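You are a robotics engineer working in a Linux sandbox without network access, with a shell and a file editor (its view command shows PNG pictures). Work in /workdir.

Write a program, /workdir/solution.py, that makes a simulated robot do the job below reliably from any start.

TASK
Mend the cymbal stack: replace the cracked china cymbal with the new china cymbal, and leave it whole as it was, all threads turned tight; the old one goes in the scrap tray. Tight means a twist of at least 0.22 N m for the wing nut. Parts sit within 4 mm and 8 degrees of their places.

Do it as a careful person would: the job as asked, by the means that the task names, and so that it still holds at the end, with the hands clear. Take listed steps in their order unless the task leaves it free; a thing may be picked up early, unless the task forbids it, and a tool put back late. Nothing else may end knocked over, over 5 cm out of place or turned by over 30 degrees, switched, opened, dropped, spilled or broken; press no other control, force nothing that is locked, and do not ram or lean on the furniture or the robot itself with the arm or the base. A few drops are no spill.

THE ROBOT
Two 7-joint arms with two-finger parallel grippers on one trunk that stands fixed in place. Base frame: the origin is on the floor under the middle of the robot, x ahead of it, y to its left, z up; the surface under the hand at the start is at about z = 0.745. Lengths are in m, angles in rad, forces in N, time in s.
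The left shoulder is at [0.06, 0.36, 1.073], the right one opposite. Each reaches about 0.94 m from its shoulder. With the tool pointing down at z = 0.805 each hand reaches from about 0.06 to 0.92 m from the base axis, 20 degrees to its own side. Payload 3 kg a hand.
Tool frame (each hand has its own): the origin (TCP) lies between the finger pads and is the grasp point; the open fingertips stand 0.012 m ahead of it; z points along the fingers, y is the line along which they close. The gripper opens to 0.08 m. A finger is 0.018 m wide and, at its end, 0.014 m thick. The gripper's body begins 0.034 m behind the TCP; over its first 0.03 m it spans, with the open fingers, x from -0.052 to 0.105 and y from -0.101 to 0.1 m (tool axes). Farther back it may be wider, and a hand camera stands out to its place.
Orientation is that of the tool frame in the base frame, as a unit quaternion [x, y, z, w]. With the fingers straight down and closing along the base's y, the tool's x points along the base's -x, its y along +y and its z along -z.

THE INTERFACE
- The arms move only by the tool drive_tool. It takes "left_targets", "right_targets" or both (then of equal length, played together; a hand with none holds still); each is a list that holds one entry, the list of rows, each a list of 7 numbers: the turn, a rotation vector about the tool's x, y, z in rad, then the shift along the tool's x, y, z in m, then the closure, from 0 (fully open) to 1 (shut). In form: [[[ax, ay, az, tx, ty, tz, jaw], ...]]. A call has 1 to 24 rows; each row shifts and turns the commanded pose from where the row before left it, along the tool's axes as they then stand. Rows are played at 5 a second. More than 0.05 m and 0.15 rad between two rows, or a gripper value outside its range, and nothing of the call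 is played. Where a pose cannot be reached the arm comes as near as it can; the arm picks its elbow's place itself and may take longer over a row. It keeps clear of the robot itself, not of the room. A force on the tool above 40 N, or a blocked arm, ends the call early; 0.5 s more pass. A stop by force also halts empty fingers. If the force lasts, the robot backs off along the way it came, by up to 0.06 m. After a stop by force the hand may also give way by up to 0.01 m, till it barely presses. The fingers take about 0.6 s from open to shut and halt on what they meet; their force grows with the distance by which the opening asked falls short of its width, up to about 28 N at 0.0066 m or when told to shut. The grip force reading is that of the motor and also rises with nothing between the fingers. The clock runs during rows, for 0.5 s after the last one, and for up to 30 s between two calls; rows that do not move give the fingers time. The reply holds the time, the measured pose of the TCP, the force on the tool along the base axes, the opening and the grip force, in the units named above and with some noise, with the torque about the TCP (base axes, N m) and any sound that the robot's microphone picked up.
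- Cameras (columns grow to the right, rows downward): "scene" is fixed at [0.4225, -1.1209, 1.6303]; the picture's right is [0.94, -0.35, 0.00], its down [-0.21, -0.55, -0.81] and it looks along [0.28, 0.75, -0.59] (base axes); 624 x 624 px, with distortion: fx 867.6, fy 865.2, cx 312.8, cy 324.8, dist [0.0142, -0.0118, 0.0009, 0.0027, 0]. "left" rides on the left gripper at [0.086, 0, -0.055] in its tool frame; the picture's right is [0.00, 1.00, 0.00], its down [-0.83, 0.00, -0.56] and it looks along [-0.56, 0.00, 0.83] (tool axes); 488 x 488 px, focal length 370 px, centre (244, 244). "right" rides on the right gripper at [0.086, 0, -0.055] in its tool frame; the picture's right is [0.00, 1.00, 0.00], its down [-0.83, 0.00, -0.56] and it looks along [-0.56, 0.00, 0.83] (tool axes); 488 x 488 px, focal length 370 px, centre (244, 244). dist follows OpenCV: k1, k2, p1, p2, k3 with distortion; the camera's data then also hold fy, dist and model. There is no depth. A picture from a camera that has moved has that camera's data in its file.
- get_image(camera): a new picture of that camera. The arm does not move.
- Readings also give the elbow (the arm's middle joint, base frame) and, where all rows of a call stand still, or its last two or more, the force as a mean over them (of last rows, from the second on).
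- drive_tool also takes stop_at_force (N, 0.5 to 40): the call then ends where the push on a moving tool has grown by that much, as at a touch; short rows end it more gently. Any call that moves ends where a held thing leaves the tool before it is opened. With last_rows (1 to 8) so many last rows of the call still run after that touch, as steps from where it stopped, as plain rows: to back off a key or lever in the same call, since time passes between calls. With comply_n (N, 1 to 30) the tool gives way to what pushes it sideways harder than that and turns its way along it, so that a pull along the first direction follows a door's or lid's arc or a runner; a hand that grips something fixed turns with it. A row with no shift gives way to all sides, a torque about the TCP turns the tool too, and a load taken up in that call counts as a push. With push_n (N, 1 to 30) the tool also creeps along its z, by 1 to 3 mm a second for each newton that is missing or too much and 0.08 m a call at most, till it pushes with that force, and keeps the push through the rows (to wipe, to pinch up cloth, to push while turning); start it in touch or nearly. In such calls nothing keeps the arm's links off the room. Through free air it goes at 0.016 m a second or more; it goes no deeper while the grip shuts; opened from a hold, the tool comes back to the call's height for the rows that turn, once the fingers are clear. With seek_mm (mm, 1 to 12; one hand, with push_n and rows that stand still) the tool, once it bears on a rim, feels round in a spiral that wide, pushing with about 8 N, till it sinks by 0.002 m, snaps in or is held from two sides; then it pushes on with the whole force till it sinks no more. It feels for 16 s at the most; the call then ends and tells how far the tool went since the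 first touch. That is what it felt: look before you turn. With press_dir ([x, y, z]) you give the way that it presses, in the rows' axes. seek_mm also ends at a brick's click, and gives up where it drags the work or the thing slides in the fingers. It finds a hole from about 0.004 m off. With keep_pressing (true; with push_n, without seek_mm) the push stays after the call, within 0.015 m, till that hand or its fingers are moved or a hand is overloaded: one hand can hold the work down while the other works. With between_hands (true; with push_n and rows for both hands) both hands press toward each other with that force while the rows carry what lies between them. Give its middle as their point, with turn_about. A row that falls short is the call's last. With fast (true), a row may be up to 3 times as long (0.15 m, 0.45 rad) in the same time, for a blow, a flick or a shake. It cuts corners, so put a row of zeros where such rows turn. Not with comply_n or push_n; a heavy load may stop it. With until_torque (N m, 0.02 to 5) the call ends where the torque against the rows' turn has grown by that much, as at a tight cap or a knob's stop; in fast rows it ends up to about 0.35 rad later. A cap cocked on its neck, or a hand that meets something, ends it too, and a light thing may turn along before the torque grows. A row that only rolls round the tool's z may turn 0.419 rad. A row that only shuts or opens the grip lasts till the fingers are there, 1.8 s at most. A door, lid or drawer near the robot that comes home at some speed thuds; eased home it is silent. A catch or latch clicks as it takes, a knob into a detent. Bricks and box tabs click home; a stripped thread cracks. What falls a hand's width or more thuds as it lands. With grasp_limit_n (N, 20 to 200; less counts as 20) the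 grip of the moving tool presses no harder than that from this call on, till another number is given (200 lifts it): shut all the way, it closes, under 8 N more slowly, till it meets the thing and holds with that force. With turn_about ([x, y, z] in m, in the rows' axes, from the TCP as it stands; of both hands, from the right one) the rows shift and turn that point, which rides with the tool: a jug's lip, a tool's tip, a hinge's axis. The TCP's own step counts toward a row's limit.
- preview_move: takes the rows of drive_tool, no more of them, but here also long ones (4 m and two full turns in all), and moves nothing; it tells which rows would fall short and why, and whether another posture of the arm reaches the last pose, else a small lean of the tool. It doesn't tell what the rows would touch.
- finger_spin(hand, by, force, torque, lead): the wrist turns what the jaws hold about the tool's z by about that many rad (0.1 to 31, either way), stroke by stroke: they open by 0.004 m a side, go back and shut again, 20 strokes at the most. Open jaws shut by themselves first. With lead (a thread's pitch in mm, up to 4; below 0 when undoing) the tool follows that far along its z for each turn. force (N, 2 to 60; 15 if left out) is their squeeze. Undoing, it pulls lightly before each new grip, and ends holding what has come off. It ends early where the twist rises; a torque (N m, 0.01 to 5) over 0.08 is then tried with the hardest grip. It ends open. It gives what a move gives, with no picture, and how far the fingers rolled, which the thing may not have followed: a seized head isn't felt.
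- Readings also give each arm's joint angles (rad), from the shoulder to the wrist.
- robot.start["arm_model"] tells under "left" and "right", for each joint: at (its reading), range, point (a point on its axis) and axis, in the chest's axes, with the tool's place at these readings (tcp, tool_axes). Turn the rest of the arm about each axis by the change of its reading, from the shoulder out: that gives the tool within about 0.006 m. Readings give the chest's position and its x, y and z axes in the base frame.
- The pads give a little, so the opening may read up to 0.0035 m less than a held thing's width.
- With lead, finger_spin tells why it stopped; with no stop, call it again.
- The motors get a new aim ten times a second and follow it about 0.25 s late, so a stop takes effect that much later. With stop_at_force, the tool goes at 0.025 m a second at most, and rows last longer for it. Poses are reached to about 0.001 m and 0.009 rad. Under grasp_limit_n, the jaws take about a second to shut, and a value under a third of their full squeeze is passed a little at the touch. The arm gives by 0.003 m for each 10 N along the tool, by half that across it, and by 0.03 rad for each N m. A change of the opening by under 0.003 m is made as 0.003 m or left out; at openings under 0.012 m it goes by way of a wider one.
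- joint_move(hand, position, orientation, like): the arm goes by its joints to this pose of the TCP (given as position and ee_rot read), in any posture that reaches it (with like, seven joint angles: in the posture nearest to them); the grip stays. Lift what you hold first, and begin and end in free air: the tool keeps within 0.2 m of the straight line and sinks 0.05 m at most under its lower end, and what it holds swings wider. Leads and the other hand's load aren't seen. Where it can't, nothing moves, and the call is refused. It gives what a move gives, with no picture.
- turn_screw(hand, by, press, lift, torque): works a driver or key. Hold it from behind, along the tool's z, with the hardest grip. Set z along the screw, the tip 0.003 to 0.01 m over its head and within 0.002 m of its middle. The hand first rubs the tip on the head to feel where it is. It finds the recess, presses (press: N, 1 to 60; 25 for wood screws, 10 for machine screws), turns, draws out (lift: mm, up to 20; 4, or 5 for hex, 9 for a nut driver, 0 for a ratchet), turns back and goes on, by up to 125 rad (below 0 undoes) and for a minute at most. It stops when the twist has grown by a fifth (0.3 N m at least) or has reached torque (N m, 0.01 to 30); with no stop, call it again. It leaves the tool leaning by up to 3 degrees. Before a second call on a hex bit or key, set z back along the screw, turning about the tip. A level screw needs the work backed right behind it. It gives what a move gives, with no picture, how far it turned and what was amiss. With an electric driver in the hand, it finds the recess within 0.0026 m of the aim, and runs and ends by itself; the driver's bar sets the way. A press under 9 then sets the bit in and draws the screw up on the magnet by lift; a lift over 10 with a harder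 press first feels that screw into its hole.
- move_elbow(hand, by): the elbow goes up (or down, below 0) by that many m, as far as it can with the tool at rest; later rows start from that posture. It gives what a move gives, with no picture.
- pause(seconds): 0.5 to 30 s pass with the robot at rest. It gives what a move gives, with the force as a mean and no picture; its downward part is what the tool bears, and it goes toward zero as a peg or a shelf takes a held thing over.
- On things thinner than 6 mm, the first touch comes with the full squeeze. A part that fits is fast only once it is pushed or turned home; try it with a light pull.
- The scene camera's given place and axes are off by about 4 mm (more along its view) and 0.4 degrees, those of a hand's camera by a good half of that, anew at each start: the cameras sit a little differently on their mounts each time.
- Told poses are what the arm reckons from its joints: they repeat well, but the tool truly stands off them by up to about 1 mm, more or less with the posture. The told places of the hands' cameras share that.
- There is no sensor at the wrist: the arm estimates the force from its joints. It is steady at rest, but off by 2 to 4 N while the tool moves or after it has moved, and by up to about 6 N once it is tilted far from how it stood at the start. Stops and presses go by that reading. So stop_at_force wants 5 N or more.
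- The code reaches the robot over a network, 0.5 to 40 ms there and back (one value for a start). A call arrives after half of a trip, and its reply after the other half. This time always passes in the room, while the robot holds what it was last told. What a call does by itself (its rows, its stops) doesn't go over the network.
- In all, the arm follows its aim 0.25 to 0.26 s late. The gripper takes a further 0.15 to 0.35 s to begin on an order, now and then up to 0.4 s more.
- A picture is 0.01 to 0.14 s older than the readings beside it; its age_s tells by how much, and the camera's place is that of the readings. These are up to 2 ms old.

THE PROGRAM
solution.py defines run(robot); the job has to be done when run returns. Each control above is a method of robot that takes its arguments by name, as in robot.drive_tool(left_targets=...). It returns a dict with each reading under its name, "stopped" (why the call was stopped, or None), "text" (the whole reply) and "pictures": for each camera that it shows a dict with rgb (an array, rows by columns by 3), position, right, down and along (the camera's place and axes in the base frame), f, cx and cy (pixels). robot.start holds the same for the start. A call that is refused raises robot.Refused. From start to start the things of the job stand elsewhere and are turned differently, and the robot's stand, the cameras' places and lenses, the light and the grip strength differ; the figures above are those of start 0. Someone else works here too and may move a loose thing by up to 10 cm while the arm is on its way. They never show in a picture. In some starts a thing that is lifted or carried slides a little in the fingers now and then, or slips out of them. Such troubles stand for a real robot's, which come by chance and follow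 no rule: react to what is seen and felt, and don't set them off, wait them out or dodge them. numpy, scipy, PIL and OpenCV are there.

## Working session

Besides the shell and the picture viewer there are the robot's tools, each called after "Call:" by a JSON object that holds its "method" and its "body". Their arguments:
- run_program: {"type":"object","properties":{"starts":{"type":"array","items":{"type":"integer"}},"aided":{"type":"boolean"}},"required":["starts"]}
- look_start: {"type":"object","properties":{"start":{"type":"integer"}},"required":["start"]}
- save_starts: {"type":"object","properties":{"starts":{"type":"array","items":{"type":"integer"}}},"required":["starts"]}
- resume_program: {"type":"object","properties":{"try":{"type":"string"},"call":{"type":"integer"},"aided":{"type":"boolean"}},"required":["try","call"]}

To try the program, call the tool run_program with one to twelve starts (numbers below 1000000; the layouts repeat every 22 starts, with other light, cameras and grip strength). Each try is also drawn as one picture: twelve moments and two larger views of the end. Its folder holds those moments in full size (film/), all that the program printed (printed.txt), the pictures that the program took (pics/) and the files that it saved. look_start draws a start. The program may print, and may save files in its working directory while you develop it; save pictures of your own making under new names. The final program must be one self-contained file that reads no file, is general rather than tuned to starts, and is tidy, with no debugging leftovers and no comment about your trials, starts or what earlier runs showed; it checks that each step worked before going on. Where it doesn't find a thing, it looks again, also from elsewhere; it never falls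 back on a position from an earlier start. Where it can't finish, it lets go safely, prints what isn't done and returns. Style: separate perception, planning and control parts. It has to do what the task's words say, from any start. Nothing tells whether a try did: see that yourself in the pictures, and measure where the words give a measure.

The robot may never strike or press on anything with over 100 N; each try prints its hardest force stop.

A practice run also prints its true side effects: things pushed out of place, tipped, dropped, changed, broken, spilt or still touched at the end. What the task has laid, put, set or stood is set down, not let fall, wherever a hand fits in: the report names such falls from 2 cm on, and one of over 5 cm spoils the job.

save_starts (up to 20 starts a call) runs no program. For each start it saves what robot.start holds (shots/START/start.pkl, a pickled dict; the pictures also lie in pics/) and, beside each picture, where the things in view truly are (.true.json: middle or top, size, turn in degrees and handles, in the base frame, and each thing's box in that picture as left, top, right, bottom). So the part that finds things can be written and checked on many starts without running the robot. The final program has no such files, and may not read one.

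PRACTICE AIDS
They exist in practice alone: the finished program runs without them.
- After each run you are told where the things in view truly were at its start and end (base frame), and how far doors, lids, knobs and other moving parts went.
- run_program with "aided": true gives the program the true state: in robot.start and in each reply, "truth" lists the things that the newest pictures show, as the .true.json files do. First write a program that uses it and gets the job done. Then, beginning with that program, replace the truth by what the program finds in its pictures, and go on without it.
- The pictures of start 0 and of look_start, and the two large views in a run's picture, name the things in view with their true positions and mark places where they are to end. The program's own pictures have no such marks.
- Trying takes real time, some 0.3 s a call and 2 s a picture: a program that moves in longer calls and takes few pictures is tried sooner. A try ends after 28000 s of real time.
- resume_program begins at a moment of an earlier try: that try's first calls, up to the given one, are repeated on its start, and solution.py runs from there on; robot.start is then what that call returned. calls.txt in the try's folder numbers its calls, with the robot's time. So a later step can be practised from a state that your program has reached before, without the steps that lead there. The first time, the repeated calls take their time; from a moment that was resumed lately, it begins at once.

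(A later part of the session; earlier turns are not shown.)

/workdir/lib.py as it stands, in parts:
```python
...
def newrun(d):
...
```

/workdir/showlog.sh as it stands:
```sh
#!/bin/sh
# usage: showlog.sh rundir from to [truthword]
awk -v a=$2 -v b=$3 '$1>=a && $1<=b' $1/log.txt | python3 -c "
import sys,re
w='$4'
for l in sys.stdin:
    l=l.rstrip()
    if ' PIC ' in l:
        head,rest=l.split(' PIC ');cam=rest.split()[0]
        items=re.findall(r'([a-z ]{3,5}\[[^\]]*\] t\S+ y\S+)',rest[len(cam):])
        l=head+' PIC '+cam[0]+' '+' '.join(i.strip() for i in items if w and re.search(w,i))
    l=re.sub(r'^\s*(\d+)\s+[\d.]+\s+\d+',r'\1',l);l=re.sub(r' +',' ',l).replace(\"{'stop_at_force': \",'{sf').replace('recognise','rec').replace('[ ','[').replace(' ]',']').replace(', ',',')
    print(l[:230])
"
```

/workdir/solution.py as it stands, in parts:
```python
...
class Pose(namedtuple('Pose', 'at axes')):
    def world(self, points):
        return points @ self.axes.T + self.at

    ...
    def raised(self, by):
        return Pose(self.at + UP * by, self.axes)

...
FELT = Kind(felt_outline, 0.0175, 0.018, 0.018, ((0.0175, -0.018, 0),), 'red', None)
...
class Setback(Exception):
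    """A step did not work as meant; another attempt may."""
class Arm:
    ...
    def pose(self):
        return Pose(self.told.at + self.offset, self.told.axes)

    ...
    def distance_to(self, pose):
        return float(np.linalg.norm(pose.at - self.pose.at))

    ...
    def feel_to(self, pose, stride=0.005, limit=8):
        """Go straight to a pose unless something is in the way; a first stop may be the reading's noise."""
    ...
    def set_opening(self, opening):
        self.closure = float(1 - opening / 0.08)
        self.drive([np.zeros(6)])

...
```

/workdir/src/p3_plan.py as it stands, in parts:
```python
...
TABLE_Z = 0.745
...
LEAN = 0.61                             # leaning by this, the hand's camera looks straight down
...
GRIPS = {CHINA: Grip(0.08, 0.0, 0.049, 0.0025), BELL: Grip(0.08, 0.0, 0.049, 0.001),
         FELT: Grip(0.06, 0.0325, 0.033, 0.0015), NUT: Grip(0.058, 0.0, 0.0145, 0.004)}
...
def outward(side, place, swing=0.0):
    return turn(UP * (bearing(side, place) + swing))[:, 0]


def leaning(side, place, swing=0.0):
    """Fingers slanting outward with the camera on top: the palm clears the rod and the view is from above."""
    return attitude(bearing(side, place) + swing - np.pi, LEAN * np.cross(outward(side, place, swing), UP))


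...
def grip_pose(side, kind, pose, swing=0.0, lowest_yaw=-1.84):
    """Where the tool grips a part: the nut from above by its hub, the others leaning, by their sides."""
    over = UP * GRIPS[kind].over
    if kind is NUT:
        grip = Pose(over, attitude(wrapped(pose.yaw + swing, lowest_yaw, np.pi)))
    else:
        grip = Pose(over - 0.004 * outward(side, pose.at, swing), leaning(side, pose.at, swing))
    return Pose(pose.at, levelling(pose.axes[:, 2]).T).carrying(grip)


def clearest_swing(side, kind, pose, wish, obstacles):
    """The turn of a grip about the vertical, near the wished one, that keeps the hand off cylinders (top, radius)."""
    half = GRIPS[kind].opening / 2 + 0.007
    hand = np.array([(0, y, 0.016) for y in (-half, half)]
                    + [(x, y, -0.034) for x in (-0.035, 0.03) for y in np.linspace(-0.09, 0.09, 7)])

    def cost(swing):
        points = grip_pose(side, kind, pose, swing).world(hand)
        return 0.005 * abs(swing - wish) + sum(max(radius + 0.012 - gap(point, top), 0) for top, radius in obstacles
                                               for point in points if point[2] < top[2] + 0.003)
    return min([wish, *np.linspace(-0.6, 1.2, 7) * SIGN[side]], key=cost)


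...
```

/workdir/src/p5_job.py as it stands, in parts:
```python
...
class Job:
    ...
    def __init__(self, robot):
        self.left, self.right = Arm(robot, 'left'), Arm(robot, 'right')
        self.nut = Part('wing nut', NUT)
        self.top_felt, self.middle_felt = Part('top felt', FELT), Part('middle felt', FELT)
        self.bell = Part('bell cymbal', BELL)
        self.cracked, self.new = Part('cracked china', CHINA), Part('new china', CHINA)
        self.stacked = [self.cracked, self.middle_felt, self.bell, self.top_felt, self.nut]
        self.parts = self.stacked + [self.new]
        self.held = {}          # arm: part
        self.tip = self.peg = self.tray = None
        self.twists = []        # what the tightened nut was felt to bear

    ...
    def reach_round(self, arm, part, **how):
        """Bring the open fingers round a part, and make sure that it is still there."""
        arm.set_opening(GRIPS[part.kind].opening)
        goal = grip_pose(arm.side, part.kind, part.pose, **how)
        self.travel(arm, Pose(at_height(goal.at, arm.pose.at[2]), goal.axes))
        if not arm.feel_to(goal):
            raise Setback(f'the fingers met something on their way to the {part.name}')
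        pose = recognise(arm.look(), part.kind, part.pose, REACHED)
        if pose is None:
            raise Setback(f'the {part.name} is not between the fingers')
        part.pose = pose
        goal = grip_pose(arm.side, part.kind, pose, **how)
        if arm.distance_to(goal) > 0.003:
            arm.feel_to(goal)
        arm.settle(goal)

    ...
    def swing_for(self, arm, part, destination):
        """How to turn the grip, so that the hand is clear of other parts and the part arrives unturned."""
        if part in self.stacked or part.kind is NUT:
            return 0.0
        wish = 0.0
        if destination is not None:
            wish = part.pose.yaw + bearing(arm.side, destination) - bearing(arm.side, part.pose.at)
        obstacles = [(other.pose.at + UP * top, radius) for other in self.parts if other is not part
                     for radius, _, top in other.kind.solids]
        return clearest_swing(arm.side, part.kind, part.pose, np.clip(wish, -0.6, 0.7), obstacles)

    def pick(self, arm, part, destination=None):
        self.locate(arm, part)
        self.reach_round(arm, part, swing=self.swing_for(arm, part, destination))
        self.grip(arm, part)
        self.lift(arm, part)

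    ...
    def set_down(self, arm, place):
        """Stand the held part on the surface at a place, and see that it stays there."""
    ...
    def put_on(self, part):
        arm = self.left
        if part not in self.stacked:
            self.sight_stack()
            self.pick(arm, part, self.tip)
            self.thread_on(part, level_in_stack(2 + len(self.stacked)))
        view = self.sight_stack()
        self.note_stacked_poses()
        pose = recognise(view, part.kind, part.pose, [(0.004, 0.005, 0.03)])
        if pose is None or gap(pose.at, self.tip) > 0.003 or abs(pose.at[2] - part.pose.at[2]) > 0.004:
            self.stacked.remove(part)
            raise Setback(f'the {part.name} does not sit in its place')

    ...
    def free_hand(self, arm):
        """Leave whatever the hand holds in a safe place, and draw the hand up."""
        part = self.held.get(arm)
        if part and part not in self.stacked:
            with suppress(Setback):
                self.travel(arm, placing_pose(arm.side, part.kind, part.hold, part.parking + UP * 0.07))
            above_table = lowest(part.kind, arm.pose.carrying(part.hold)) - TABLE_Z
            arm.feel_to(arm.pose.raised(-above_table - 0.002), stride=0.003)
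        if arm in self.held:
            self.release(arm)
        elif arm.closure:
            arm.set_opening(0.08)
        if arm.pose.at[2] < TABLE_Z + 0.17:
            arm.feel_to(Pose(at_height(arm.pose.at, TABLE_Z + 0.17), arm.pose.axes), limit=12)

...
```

```bash
cd /workdir && ./showlog.sh runs/028_start54 133 170 felt | grep -v "free_hand"; echo; ./showlog.sh runs/028_start52 199 235 small | grep -v "free_hand"; echo;  ./showlog.sh runs/028_start49 267 296 crack | grep -v "free_hand"
```

```text
133 PIC l felt[768,263,754] t0 y-82.0
133 !! SETBACK the top felt has slipped out of the fingers
134 l 1 [757.8 312.4 853.5] y-3.21 F [2.9,0.3,-0.1] Mz -0.06 w 0.0799 0.0
135 l 14 [757.7 312.2 915.2] y-3.21 F [2.6,-0.2,0.7] Mz -0.21 w 0.0799 0.0 {sf12}
135 >> locate top felt
136 l 4 [754.1 313.3 842.9] y-3.21 F [2.1,-0.7,1.0] Mz 0.13 w 0.0799 0.1
137 PIC l felt[768,263,754] t0 y-82.0
137 fit rec [758.7 309.2 764.1] d [0.9 -2.3 1.1] tilt 0.0 yaw 0 score 0.07 seen 1.00 tier 0 NONE
138 l 8 [717.5 315. 1044.4] y-3.21 F [2.6,-0.7,0.7] Mz -0.03 w 0.0799 0.1
139 PIC l felt[768,263,754] t0 y-82.0
139 search 0.0175 (array([768.8,261. ,761.6]),1,11)
140 l 8 [764.8 261.5 842.] y-3.28 F [1.8,-1.9,1.0] Mz 0.06 w 0.0799 0.1
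141 PIC l felt[768,263,754] t0 y-82.0
141 fit rec [768.6 261.3 763.3] d [-0.2 0.3 1.6] tilt 2.9 yaw 1 score 0.76 seen 1.00 tier 1
141 swing -0.6
141 >> reach_round top felt
142 l 1 [764.7 261.5 842.1] y-3.28 F [2.0,-2.0,1.0] Mz 0.07 w 0.0599 0.0
143 l 8 [765.7 265.2 842.9] y-3.88 F [2.4,1.5,0.7] Mz -0.06 w 0.0599 0.1
144 l 17 [766.4 264.4 768.6] y-3.88 F [1.7,1.0,2.2] Mz -0.07 w 0.0599 0.4 {sf8} ['stopped in row 17 (left hand): the force on the tool changed by as much as was asked; the ']
145 l 4 [766.1 264.6 768.2] y-3.88 F [0.4,-0.5,8.3] Mz -0.07 w 0.0602 1.6 {sf8}
146 l 3 [765.9 264.7 768.1] y-3.87 F [2.9,-1.4,13.6] Mz -0.04 w 0.0601 0.3 {sf8}
146 !! SETBACK the fingers met something on their way to the top felt
147 l 1 [765.6 265. 768.7] y-3.87 F [2.0,-1.1,0.4] Mz 0.01 w 0.0798 0.1
148 l 24 [765. 267.8 815.] y-3.89 F [-2.3,6.0,-0.3] Mz -0.33 w 0.0797 0.0 {sf12} ['stopped in row 13 (left hand): the force on the tool changed by as much as was asked; the ']
149 l 24 [766.4 264. 861.3] y-3.87 F [3.1,2.4,-0.6] Mz -0.37 w 0.0798 0.0 {sf12}
150 l 24 [768. 262.5 909.5] y-3.86 F [1.5,1.5,-0.6] Mz -0.18 w 0.0798 0.1 {sf12}
151 l 3 [768.1 262.3 913.] y-3.86 F [2.6,1.6,-0.9] Mz -0.26 w 0.0798 0.0 {sf12}
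152 l 4 [765.5 265.6 915.5] y-3.86 F [3.1,1.5,-0.1] Mz -0.22 w 0.0798 0.1 {sf12}
152 >> locate top felt
153 l 8 [764.5 262.4 842.7] y-3.29 F [1.8,-0.3,1.4] Mz 0.06 w 0.0798 0.1
154 PIC l felt[768,263,754] t0 y-82.0
154 fit rec [768.7 261.3 763.] d [0.1 0. -0.2] tilt 2.9 yaw 1 score 0.74 seen 1.00 tier 0
154 swing -0.6
154 >> reach_round top felt
155 l 1 [764.5 262.8 842.4] y-3.29 F [2.0,0.3,1.3] Mz 0.03 w 0.0598 0.0
156 l 8 [765.5 264.6 842.6] y-3.87 F [2.5,1.5,-1.2] Mz -0.11 w 0.0598 0.1
157 l 17 [766.2 265.4 768.7] y-3.88 F [0.2,2.3,0.8] Mz -0.17 w 0.0599 0.7 {sf8} ['stopped in row 17 (left hand): the force on the tool changed by as much as was asked; the ']
158 l 4 [765.9 265. 768.5] y-3.88 F [2.2,0.4,1.0] Mz -0.16 w 0.0599 0.0 {sf8} ['stopped in row 4 (left hand): the force on the tool changed by as much as was asked; the c']
158 !! SETBACK the fingers met something on their way to the top felt
159 l 1 [766. 265.9 768.4] y-3.88 F [2.8,3.2,3.1] Mz -0.2 w 0.0797 0.1
160 l 24 [767.1 265.7 884.6] y-3.88 F [2.9,1.8,-1.3] Mz -0.32 w 0.0799 0.1 {sf12}
161 l 7 [766.6 265.8 914.] y-3.88 F [0.8,1.0,-0.3] Mz -0.18 w 0.0799 0.1 {sf12}
161 >> locate top felt
162 l 8 [765.2 262.4 843.3] y-3.28 F [3.1,-1.3,-1.2] Mz 0.17 w 0.0799 0.0
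163 PIC l felt[768,263,754] t0 y-82.0
163 fit rec [768.5 261. 763.1] d [-0.2 -0.4 0.1] tilt 2.9 yaw 1 score 0.76 seen 1.00 tier 0
163 swing -0.6
163 >> reach_round top felt
164 l 1 [765.1 262.7 843.2] y-3.28 F [3.2,-1.0,-0.9] Mz 0.15 w 0.0601 0.0
165 l 8 [766.1 264.7 843.6] y-3.88 F [1.6,2.0,0.3] Mz -0.07 w 0.0601 0.0
166 l 17 [766. 263.8 768.9] y-3.88 F [0.8,0.2,1.5] Mz 0.01 w 0.0601 0.2 {sf8} ['stopped in row 17 (left hand): the force on the tool changed by as much as was asked; the ']
167 l 4 [765.9 264.2 768.] y-3.88 F [-0.7,1.0,8.2] Mz -0.05 w 0.0601 0.2 {sf8}
168 l 3 [765.8 264.8 768.5] y-3.88 F [-0.1,2.5,1.5] Mz -0.15 w 0.0598 0.1 {sf8} ['stopped in row 3 (left hand): the force on the tool changed by as much as was asked; the c']
168 !! SETBACK the fingers met something on their way to the top felt
169 l 1 [766.6 265.1 768.1] y-3.88 F [2.2,2.8,1.8] Mz -0.24 w 0.0797 0.0
170 l 24 [765.9 265.3 884.6] y-3.88 F [3.6,1.3,-0.3] Mz -0.27 w 0.0798 0.0 {sf12}

199 PIC l small[690,175,780] t21 y-87.0
199 !! SETBACK the bell cymbal has slipped out of the fingers
200 l 1 [682.8 179.8 908.] y-3.41 F [0.6,-0.7,0.1] Mz 0.09 w 0.0801 0.1
201 l 3 [682.8 180.1 914.4] y-3.41 F [1.7,0.2,-1.5] Mz -0.05 w 0.0801 0.1 {sf12}
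201 >> locate bell cymbal
202 l 3 [679. 180.6 851.7] y-3.42 F [-0.2,-0.7,-0.2] Mz 0.01 w 0.0801 0.1
203 PIC l small[690,175,780] t21 y-87.0
203 fit rec [686.8 177.7 789.] d [3.7 -2. 18.] tilt 20.4 yaw 2 score 0.59 seen 1.00 tier 2
203 swing 0.0
203 >> reach_round bell cymbal
204 l 1 [678.9 180.8 851.6] y-3.42 F [0.3,-0.5,-0.8] Mz 0.0 w 0.0801 0.0
205 l 7 [684. 179.4 898.9] y-3.38 F [-0.7,0.0,0.2] Mz -0.03 w 0.0801 0.0 ['left hand out of reach,approached as far as the arm can: row 5 (row 5: joint 6 at its end']
206 l 24 [689.4 179.7 834.6] y-3.39 F [1.1,-0.4,0.1] Mz -0.05 w 0.0801 0.0 {sf8}
207 l 24 [689.5 180.1 834.8] y-3.39 F [-0.8,-0.2,-0.2] Mz 0.02 w 0.0801 0.0 {sf8} ['left hand out of reach,approached as far as the arm can: row 2 (row 2: joint 6 at its end']
208 l 1 [689.5 180.1 834.8] y-3.39 F [-0.7,-0.2,-0.1] Mz 0.03 w 0.0801 0.0 {sf8}
209 l 24 [689.5 180. 834.8] y-3.39 F [-0.8,-0.3,-0.1] Mz 0.01 w 0.0801 0.1 {sf8} ['left hand out of reach,approached as far as the arm can: row 2 (row 2: joint 6 at its end']
210 l 1 [689.5 180. 834.8] y-3.39 F [-0.6,-0.2,-0.1] Mz 0.01 w 0.0801 0.0 {sf8}
210 !! SETBACK the fingers met something on their way to the bell cymbal
211 l 17 [688.6 179.8 915.8] y-3.39 F [2.1,0.5,0.1] Mz -0.17 w 0.0801 0.1 {sf12}
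211 >> locate bell cymbal
212 l 5 [682.4 178.3 868.4] y-3.42 F [1.5,-0.4,-0.9] Mz 0.02 w 0.0801 0.0
213 PIC l small[690,175,780] t21 y-87.0
213 fit rec [687.4 177.3 792.1] d [0.6 -0.4 3.1] tilt 21.4 yaw 2 score 0.72 seen 1.00 tier 1
213 swing 0.0
213 >> reach_round bell cymbal
214 l 1 [682.4 178.5 868.5] y-3.42 F [1.5,-0.5,-0.9] Mz 0.04 w 0.0801 0.2
215 l 4 [684.1 178.6 868.4] y-3.38 F [0.7,0.0,-1.9] Mz -0.1 w 0.0801 0.0
216 l 17 [684.1 178.6 868.4] y-3.38 F [0.6,0.1,-1.9] Mz -0.09 w 0.0801 0.1 {sf8} ['left hand out of reach,approached as far as the arm can: row 1 (row 1: joint 6 at its end']
217 l 24 [684.1 178.6 868.4] y-3.38 F [0.7,0.2,-1.9] Mz -0.12 w 0.0801 0.0 {sf8}
218 l 16 [684.1 178.6 868.4] y-3.38 F [0.7,0.2,-1.9] Mz -0.12 w 0.0801 0.0 {sf8}
219 l 24 [684.1 178.6 868.4] y-3.38 F [0.7,0.2,-1.9] Mz -0.11 w 0.0801 0.0 {sf8}
220 l 16 [684.1 178.6 868.4] y-3.38 F [0.7,0.1,-1.7] Mz -0.09 w 0.0801 0.1 {sf8}
220 !! SETBACK the fingers met something on their way to the bell cymbal
221 l 11 [684.1 178.6 868.4] y-3.38 F [0.7,0.1,-1.6] Mz -0.11 w 0.0801 0.1 {sf12} ['left hand out of reach,approached as far as the arm can: row 1 (row 1: joint 6 at its end']
222 l 24 [684.1 178.6 868.4] y-3.38 F [0.9,0.1,-1.6] Mz -0.11 w 0.0801 0.1 {sf12}
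223 l 1 [684.1 178.6 868.4] y-3.38 F [0.9,0.2,-1.9] Mz -0.11 w 0.0801 0.0 {sf12}
224 l 24 [684.1 178.6 868.4] y-3.38 F [0.9,0.1,-1.8] Mz -0.11 w 0.0801 0.1 {sf12}
225 l 1 [684.1 178.6 868.4] y-3.38 F [0.8,0.1,-1.9] Mz -0.12 w 0.0801 0.1 {sf12}
225 >> locate bell cymbal
226 l 4 [683.3 179.2 871.9] y-3.42 F [2.4,1.0,-0.9] Mz -0.14 w 0.0801 0.1
227 PIC l small[690,175,780] t21 y-87.0
227 fit rec [687.5 177.4 792.2] d [0.1 0.1 0.1] tilt 21.4 yaw 2 score 0.71 seen 1.00 tier 0
227 swing 0.0
227 >> reach_round bell cymbal
228 l 1 [683.2 178.9 871.9] y-3.42 F [2.6,1.0,-1.4] Mz -0.15 w 0.0801 0.0
229 l 4 [683.9 178.4 872.4] y-3.38 F [1.0,0.9,-0.2] Mz -0.06 w 0.0801 0.0
230 l 18 [683.9 178.4 872.3] y-3.38 F [1.0,0.8,-0.2] Mz -0.06 w 0.0801 0.0 {sf8} ['left hand out of reach,approached as far as the arm can: row 1 (row 1: joint 6 at its end']
231 l 24 [683.9 178.4 872.4] y-3.38 F [1.0,1.0,-0.2] Mz -0.08 w 0.0801 0.0 {sf8}
232 l 18 [683.9 178.4 872.3] y-3.38 F [1.0,1.0,-0.1] Mz -0.07 w 0.0801 0.0 {sf8}
233 l 24 [683.9 178.4 872.4] y-3.38 F [1.0,1.0,-0.2] Mz -0.07 w 0.0801 0.0 {sf8}
234 l 18 [683.9 178.4 872.4] y-3.38 F [1.0,1.0,-0.1] Mz -0.05 w 0.0801 0.0 {sf8}
234 !! SETBACK the fingers met something on their way to the bell cymbal
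235 l 10 [683.9 178.4 872.4] y-3.38 F [1.0,1.0,-0.2] Mz -0.07 w 0.0801 0.0 {sf12} ['left hand out of reach,approached as far as the arm can: row 1 (row 1: joint 6 at its end']

267 PIC r crack[710,-177,784] t16 y-125.0
267 !! SETBACK the cracked china has slipped out of the fingers
268 r 1 [806.1 -254.6 859.1] y3.30 F [0.6,0.7,-0.9] Mz -0.15 w 0.08 0.1
269 r 13 [805.9 -254.4 916.] y3.30 F [0.3,-0.3,-3.2] Mz -0.08 w 0.08 0.2 {sf12}
269 >> scrap
270 r 7 [825.4 -329.5 1045.2] y3.19 F [1.5,0.1,-1.9] Mz -0.13 w 0.08 0.0
271 PIC r crack[710,-177,784] t16 y-125.0
271 search 0.1125 (array([865.9,-328.1,777.6]),0,0)
271 >> locate cracked china
272 r 8 [803.1 -255.2 855.] y3.27 F [0.4,0.0,0.4] Mz -0.08 w 0.08 0.1
273 PIC r crack[710,-177,784] t16 y-125.0
273 fit rec [807.3 -251.8 775.4] d [1. 2.5 0.4] tilt 0.0 yaw 0 score 0.24 seen 0.93 tier 0 NONE
274 r 8 [766. -259.5 1045.2] y3.29 F [0.2,2.7,-3.3] Mz -0.27 w 0.08 0.0
275 PIC r crack[710,-177,784] t16 y-125.0
275 search 0.09 (array([706.8,-178.7,798.4]),1,16)
276 r 8 [702. -179.8 878.4] y3.41 F [-1.5,3.0,-2.0] Mz -0.3 w 0.08 0.0
277 PIC r crack[710,-177,784] t16 y-125.0
277 fit rec [706.3 -177.2 798.] d [-0.4 1.5 -0.4] tilt 16.3 yaw 1 score 0.66 seen 1.00 tier 0
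277 swing 0.0
277 >> reach_round cracked china
278 r 1 [701.9 -179.8 878.3] y3.41 F [-1.5,2.9,-1.9] Mz -0.29 w 0.08 0.0
279 r 4 [702.2 -178.4 878.4] y3.44 F [0.0,1.9,-0.7] Mz -0.35 w 0.08 0.1
280 r 17 [702.2 -178.5 875.] y3.44 F [-0.1,1.6,0.3] Mz -0.24 w 0.08 0.0 {sf8} ['right hand out of reach,approached as far as the arm can: row 2 (row 2: joint 6 at its en']
281 r 24 [703.6 -178.2 865.7] y3.44 F [-0.3,2.8,0.6] Mz -0.3 w 0.08 0.0 {sf8} ['right hand out of reach,approached as far as the arm can: row 8 (row 8: joint 6 at its en']
282 r 15 [704.2 -178.1 856.5] y3.44 F [0.6,1.0,0.5] Mz -0.16 w 0.08 0.1 {sf8} ['right hand out of reach,approached as far as the arm can: row 8 (row 8: joint 6 at its en']
283 r 24 [704.7 -177.3 853.4] y3.44 F [-0.3,0.8,-0.3] Mz -0.22 w 0.08 0.0 {sf8} ['right hand out of reach,approached as far as the arm can: row 3 (row 3: joint 6 at its en']
284 r 6 [704.8 -177.5 849.8] y3.44 F [0.3,1.1,-1.4] Mz -0.19 w 0.08 0.0 {sf8} ['right hand out of reach,approached as far as the arm can: row 3 (row 3: joint 6 at its en']
284 !! SETBACK the fingers met something on their way to the cracked china
285 r 15 [704.6 -178. 915.2] y3.44 F [0.7,2.8,-0.5] Mz -0.28 w 0.08 0.1 {sf12}
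285 >> scrap
286 r 9 [826. -330.1 1045.7] y3.18 F [0.5,0.0,0.2] Mz -0.11 w 0.08 0.1
287 PIC r crack[710,-177,784] t16 y-125.0
287 search 0.1125 (array([865.8,-328.2,777.7]),0,0)
287 >> locate cracked china
288 r 10 [702. -177.9 879.1] y3.42 F [-1.2,2.0,-1.1] Mz 0.02 w 0.08 0.0
289 PIC r crack[710,-177,784] t16 y-125.0
289 fit rec [706.3 -177.4 798.] d [-0.1 -0.1 0.1] tilt 16.3 yaw 1 score 0.67 seen 0.98 tier 0
289 swing 0.0
289 >> reach_round cracked china
290 r 1 [702. -178.1 879.3] y3.42 F [-1.2,2.0,-1.0] Mz 0.03 w 0.08 0.1
291 r 4 [702.3 -178.4 878.6] y3.44 F [-2.1,1.7,-3.7] Mz -0.33 w 0.08 0.1
292 r 17 [702. -178.5 875.4] y3.44 F [-0.9,1.6,-3.2] Mz -0.24 w 0.08 0.0 {sf8} ['right hand out of reach,approached as far as the arm can: row 2 (row 2: joint 6 at its en']
293 r 24 [706.6 -177.2 842.8] y3.44 F [0.2,0.0,-0.9] Mz -0.09 w 0.08 0.1 {sf8}
294 r 15 [708.2 -176.4 823.3] y3.43 F [0.9,0.9,-1.4] Mz -0.17 w 0.08 0.1 {sf8}
295 r 14 [708.1 -176.4 823.] y3.43 F [1.1,1.3,-1.2] Mz -0.24 w 0.08 0.1 {sf8} ['right hand out of reach,approached as far as the arm can: row 3 (row 3: joint 6 at its en']
295 !! SETBACK the fingers met something on their way to the cracked china
296 r 20 [708.7 -177. 914.5] y3.43 F [-0.9,1.9,-1.6] Mz -0.26 w 0.08 0.0 {sf12}
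296 >> scrap
```

```bash
cd /workdir && python3 - <<'E'
from lib import *
ims=[]
for d in ('runs/028_start54','runs/028_start52','runs/028_start49'):
    r=newrun(d);ks=sorted(r)
    a=[cv2.imread(r[k]['file']) for k in ks[-2:]]
    f=sorted(glob.glob(d+'/film/*'));print(ks[-2:],f[-3:])
    a.append(cv2.resize(cv2.imread(f[-3]),(488,488)))
    ims.append(np.hstack(a))
cv2.imwrite('tw2.png',cv2.resize(np.vstack(ims),None,fx=.8,fy=.8,interpolation=cv2.INTER_AREA))
E
```

```text
[163, 173] ['runs/028_start54/film/09_210s.png', 'runs/028_start54/film/10_251s.png', 'runs/028_start54/film/11_291s.png']
[227, 239] ['runs/028_start52/film/09_274s.png', 'runs/028_start52/film/10_348s.png', 'runs/028_start52/film/11_416s.png']
[310, 312] ['runs/028_start49/film/09_322s.png', 'runs/028_start49/film/10_400s.png', 'runs/028_start49/film/11_480s.png']
```

View /workdir/tw2.png

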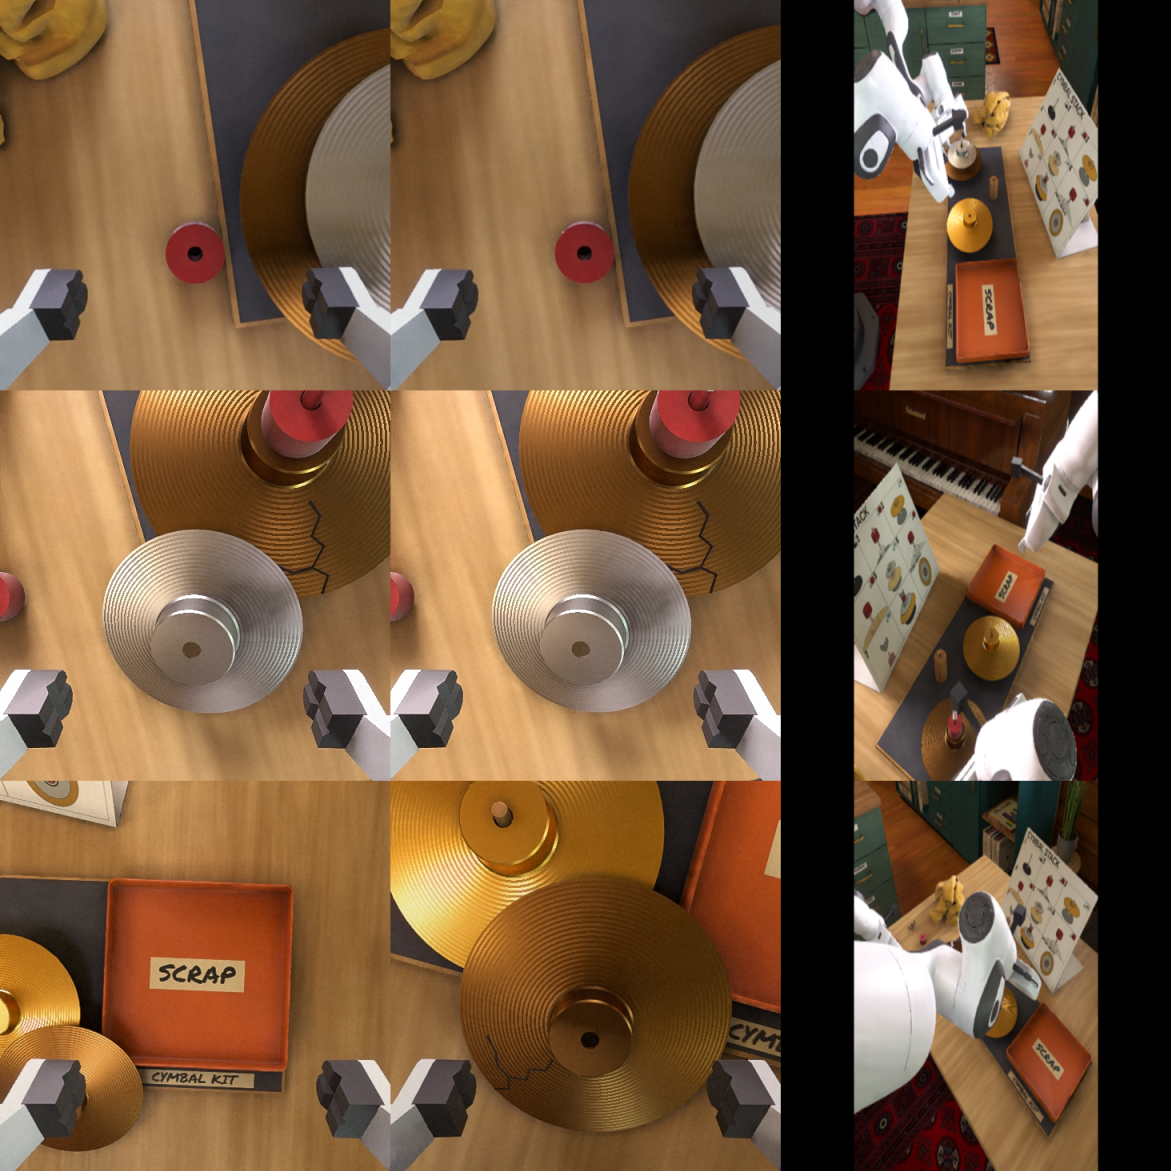

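```bash
cd /workdir && ./showlog.sh runs/028_start47 213 256 crack | grep -v "free_hand" | cut -c1-170; echo; ./showlog.sh runs/028_start52 146 162 felt | grep -v "free_hand" | cut -c1-170
```

```text
213 PIC r crack[649,-35,765] t3 y-109.0
213 !! SETBACK the cracked china has slipped out of the fingers
214 r 1 [696.2 -104. 869.7] y3.55 F [1.9,-0.2,-0.1] Mz 0.17 w 0.0799 0.1
215 r 11 [695.7 -103.7 915.2] y3.55 F [1.0,-0.4,-0.9] Mz 0.22 w 0.0799 0.0 {sf12}
215 >> scrap
216 r 11 [825. -329.3 1046.4] y3.18 F [1.7,0.3,1.2] Mz 0.13 w 0.0799 0.1
217 PIC r crack[649,-35,765] t3 y-109.0
217 search 0.1125 (array([865.6,-326.9,778.6]),0,0)
217 >> locate cracked china
218 r 12 [691.9 -104.9 856.] y3.52 F [2.0,-0.3,0.2] Mz 0.2 w 0.0799 0.1
219 PIC r crack[649,-35,765] t3 y-109.0
219 fit rec [693.6 -96.4 770.8] d [-3. 7. -4.2] tilt 0.0 yaw 0 score 0.23 seen 0.96 tier 0 NONE
220 r 9 [660.1 -119.9 1045.6] y3.53 F [1.2,1.0,1.6] Mz 0.18 w 0.0799 0.0
221 PIC r crack[649,-35,765] t3 y-109.0
221 search 0.09 (array([648.9,-35.3,776.2]),0,3)
222 r 8 [645.5 -37.5 856.2] y3.64 F [2.0,-0.9,-0.2] Mz 0.25 w 0.0799 0.0
223 PIC r crack[649,-35,765] t3 y-109.0
223 fit rec [648.5 -34.3 779.4] d [-0.4 0.9 3.1] tilt 3.3 yaw 0 score 0.60 seen 0.93 tier 1
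223 swing 0.0
223 >> reach_round cracked china
224 r 1 [645.3 -37.4 856.2] y3.64 F [2.1,-0.6,0.4] Mz 0.22 w 0.0799 0.2
225 r 2 [645. -37. 857.] y3.65 F [2.0,1.1,0.4] Mz 0.06 w 0.0799 0.0
226 r 16 [644.4 -36.9 781.3] y3.65 F [2.0,0.2,1.7] Mz 0.27 w 0.0799 0.0 {sf8}
227 PIC r crack[649,-35,765] t3 y-109.0
227 fit rec [648.5 -34.3 779.6] d [0. 0.1 0.3] tilt 3.3 yaw 0 score 0.56 seen 0.60 tier 0
228 r 2 [644.3 -37.2 782.3] y3.65 F [1.1,0.1,0.3] Mz 0.2 w 0.0799 0.1
229 r 1 [644.3 -37.4 782.2] y3.65 F [1.1,1.1,0.3] Mz 0.2 w 0.0496 20.4
229 >> lift cracked china
230 r 10 [644.6 -37.6 822.5] y3.65 F [1.1,0.9,-1.8] Mz 0.05 w 0.0496 20.7 {sf10}
231 PIC r crack[649,-36,805] t1 y-109.0
231 fit held [648.9 -34.2 820.2] d [0.2 0.5 0.3] tilt 1.7 yaw 0 score 0.58 seen 0.56 tier 0
231 >> set_down
232 r 15 [694.3 -104.2 872.1] y3.54 F [2.2,-0.1,0.5] Mz 0.13 w 0.0088 0.0 ['stopped in row 5 (right hand): the held thing left the tool; the commanded pose is now the']
233 PIC r crack[653,-95,765] t3 y-95.0
233 !! SETBACK the cracked china has slipped out of the fingers
234 r 1 [694. -104. 872.3] y3.54 F [1.2,0.0,-0.2] Mz 0.2 w 0.0799 0.2
235 r 10 [695. -104.9 914.8] y3.54 F [1.6,0.5,-0.6] Mz 0.07 w 0.0799 0.0 {sf12}
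235 >> scrap
236 r 11 [825.4 -328.5 1045.2] y3.19 F [2.0,-0.5,-0.1] Mz 0.12 w 0.0799 0.0
237 PIC r crack[653,-95,765] t3 y-95.0
237 search 0.1125 (array([865.9,-326.7,778.6]),0,0)
237 >> locate cracked china
238 r 12 [690.1 -105. 855.8] y3.52 F [0.6,0.3,0.0] Mz 0.11 w 0.0799 0.1
239 PIC r crack[653,-95,765] t3 y-95.0
239 fit rec [698.6 -99.7 772.7] d [4. 4.2 -2.3] tilt 0.0 yaw 0 score 0.29 seen 0.96 tier 0 NONE
240 r 9 [657.1 -118.6 1044.7] y3.53 F [1.1,0.4,0.4] Mz 0.16 w 0.0799 0.1
241 PIC r crack[653,-95,765] t3 y-95.0
241 search 0.09 (array([652.5,-94.2,778.6]),0,4)
242 r 8 [649.9 -97.2 859.7] y3.57 F [0.5,0.3,0.5] Mz 0.09 w 0.0799 0.1
243 PIC r crack[653,-95,765] t3 y-95.0
243 fit rec [652.1 -93.8 779.6] d [-0.4 0.4 1.] tilt 4.0 yaw 0 score 0.53 seen 0.93 tier 0
243 swing 0.0
243 >> reach_round cracked china
244 r 1 [649.9 -97.3 859.8] y3.57 F [0.4,0.3,0.6] Mz 0.07 w 0.0799 0.1
245 r 2 [648.7 -96.1 859.8] y3.58 F [1.5,0.0,0.9] Mz 0.17 w 0.0799 0.0
246 r 17 [648.3 -96. 782.2] y3.58 F [2.5,-1.2,-0.2] Mz 0.34 w 0.0799 0.1 {sf8}
247 PIC r crack[653,-95,765] t3 y-95.0
247 fit rec [652.6 -93.9 779.8] d [0.5 -0.1 0.2] tilt 3.2 yaw 0 score 0.52 seen 0.60 tier 1
248 r 2 [649.1 -96.3 782.3] y3.56 F [1.6,1.0,-1.1] Mz 0.08 w 0.0799 0.1
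249 r 2 [648.3 -95.5 782.4] y3.56 F [2.3,-0.1,-1.1] Mz 0.18 w 0.0799 0.1
250 r 2 [648.6 -96.6 782.6] y3.56 F [0.8,-0.6,0.0] Mz 0.18 w 0.0799 0.0
251 r 1 [648.6 -96.6 782.6] y3.56 F [0.5,-0.4,0.1] Mz 0.2 w 0.0486 21.2
251 >> lift cracked china
252 r 10 [648.6 -96. 823.2] y3.56 F [1.1,1.1,-1.6] Mz -0.02 w 0.0483 20.9 {sf10}
253 PIC r crack[652,-94,805] t2 y-95.0
253 fit held [652.9 -93.2 819.9] d [0.7 0. -0.4] tilt 1.8 yaw 0 score 0.51 seen 0.56 tier 1
253 >> set_down
254 r 14 [723.1 -177. 873.8] y3.43 F [2.6,-0.9,0.4] Mz 0.2 w 0.0 16.5 ['stopped in row 6 (right hand): the held thing left the tool; the commanded pose is now the']
255 PIC r crack[642,-161,765] t3 y-88.0
255 !! SETBACK the cracked china has slipped out of the fingers
256 r 1 [723. -176.6 874.] y3.44 F [2.1,-1.0,0.2] Mz 0.21 w 0.0799 0.1

146 PIC l felt[758,274,754] t0 y-76.0
146 search 0.0175 (array([758.3,273.3,763.9]),0,0)
147 l 8 [754.2 273.2 843.9] y-3.26 F [2.0,-0.4,-0.7] Mz -0.07 w 0.0801 0.0
148 PIC l felt[758,274,754] t0 y-76.0
148 fit rec [759.1 273.4 764.4] d [0.8 0.1 0.4] tilt 0.0 yaw 0 score 0.83 seen 1.00 tier 0
148 swing 0.0
148 >> reach_round top felt
149 l 1 [754. 273.2 844.] y-3.26 F [1.7,-0.6,-0.7] Mz -0.06 w 0.0601 0.0
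150 l 2 [755. 273.7 844.1] y-3.26 F [-0.3,0.9,-0.9] Mz -0.11 w 0.0601 0.2
151 l 17 [754.6 274.2 766.1] y-3.27 F [0.9,-1.1,0.0] Mz 0.02 w 0.0601 0.0 {sf8}
152 PIC l felt[758,274,754] t0 y-76.0
152 fit rec [759.6 274. 763.9] d [0.5 0.6 -0.4] tilt 0.0 yaw 0 score 0.79 seen 1.00 tier 0
153 l 2 [754.6 274.3 765.2] y-3.27 F [0.6,-0.1,0.4] Mz -0.01 w 0.0601 0.0
154 l 2 [755.4 273.8 765.3] y-3.27 F [0.6,-1.0,-0.4] Mz -0.01 w 0.0601 0.0
155 l 1 [755.4 273.8 765.3] y-3.27 F [0.5,-1.0,-0.4] Mz -0.01 w 0.039 0.1
156 l 1 [755.4 273.8 765.5] y-3.27 F [0.6,-0.8,0.2] Mz -0.03 w 0.033 2.5
157 l 3 [755.4 273.8 765.5] y-3.27 F [1.0,-0.9,0.4] Mz -0.02 w 0.033 2.7
157 >> lift top felt
158 l 9 [755.5 274. 805.1] y-3.26 F [0.0,0.2,-1.1] Mz 0.02 w 0.033 2.6 {sf10}
159 PIC l felt[758,274,793] t0 y-76.0
159 fit held [759.3 273.4 803.1] d [-0.2 -0.4 -0.3] tilt 0.0 yaw 173 score 0.78 seen 0.82 tier 0
159 >> set_down
160 l 4 [751.2 305.7 804.4] y-3.23 F [1.1,0.5,-0.6] Mz -0.18 w 0.032 0.1 ['stopped in row 4 (left hand): the held thing left the tool; the commanded pose is now the ']
161 PIC l felt[755,300,754] t0 y-65.0
161 !! SETBACK the top felt has slipped out of the fingers
162 l 1 [751.2 305.4 804.4] y-3.23 F [1.4,-0.4,-1.0] Mz -0.12 w 0.0801 0.1
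```

```bash
cd /workdir && python3 - <<'E'
def sub(p,*pairs):
    s=open(p).read()
    for old,new in pairs:
        assert s.count(old)==1,(p,old,s.count(old))
        s=s.replace(old,new)
    open(p,'w').write(s)
sub('src/p3_plan.py',
("""def leaning(side, place, swing=0.0):""","""def leaning(side, place, swing=0.0, lean=LEAN):"""),
("""- np.pi, LEAN * np.cross(outward""","""- np.pi, lean * np.cross(outward"""),
("""        grip = Pose(over - 0.004 * outward(side, pose.at, swing), leaning(side, pose.at, swing))
""","""        away = outward(side, pose.at, swing)
        lean = LEAN + min(pose.axes[:, 2] @ away + 0.05, 0)     # the wrist cannot follow a part that tips toward it
        grip = Pose(over - 0.004 * away, leaning(side, pose.at, swing, lean))
"""),
("""def clearest_swing(""","""def fingertips(kind):
    \"\"\"The tips of the fingers in the tool's frame, opened to reach round a kind of part.\"\"\"
    return np.array([(0, side * (GRIPS[kind].opening / 2 + 0.007), 0.016) for side in (-1, 1)])


def clearest_swing("""),
("""    half = GRIPS[kind].opening / 2 + 0.007
    hand = np.array([(0, y, 0.016) for y in (-half, half)]
                    + [(x, y, -0.034) for x in (-0.035, 0.03) for y in np.linspace(-0.09, 0.09, 7)])
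""","""    hand = np.vstack([fingertips(kind), [(x, y, -0.034) for x in (-0.035, 0.03) for y in np.linspace(-0.09, 0.09, 7)]])
"""))
sub('src/p5_job.py',
("""        if not arm.feel_to(goal):
            raise Setback(f'the fingers met something on their way to the {part.name}')
""","""        least_z = TABLE_Z
        if not arm.feel_to(goal):
            if part.kind is not FELT or arm.distance_to(goal) > 0.006:
                self.snags += [(tip, 0.0) for tip in arm.pose.world(fingertips(part.kind))]
                raise Setback(f'the fingers do not get round the {part.name}')
            least_z = arm.pose.at[2] + 0.001        # a felt is tall enough to be gripped over a low edge
"""),
("""        goal = grip_pose(arm.side, part.kind, pose, **how)
""","""        goal = grip_pose(arm.side, part.kind, pose, **how)
        goal = goal.raised(max(least_z - goal.at[2], 0))
"""),
("""np.clip(wish, -0.6, 0.7), obstacles)""","""np.clip(wish, -0.6, 0.7), obstacles + self.snags)"""),
("""        self.twists = []  ""","""        self.snags = []         # where the fingers met something, as cylinders (top, radius)
        self.twists = []  """),
("""            self.pick(arm, part, self.tip)
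""","""            self.pick(arm, part, self.tip)
            if part.pose.tilt > 0.1:
                self.set_down(arm, part.parking)
                self.pick(arm, part, self.tip)
"""),
("""        elif arm.closure:
            arm.set_opening(0.08)
""","""        elif arm.opening < 0.055:
            arm.set_opening(0.06)
"""),
("times=5","times=8"))
E
sh build.sh && cat src/z_drop.py >> solution.py
```

```text
1248 final.py
```

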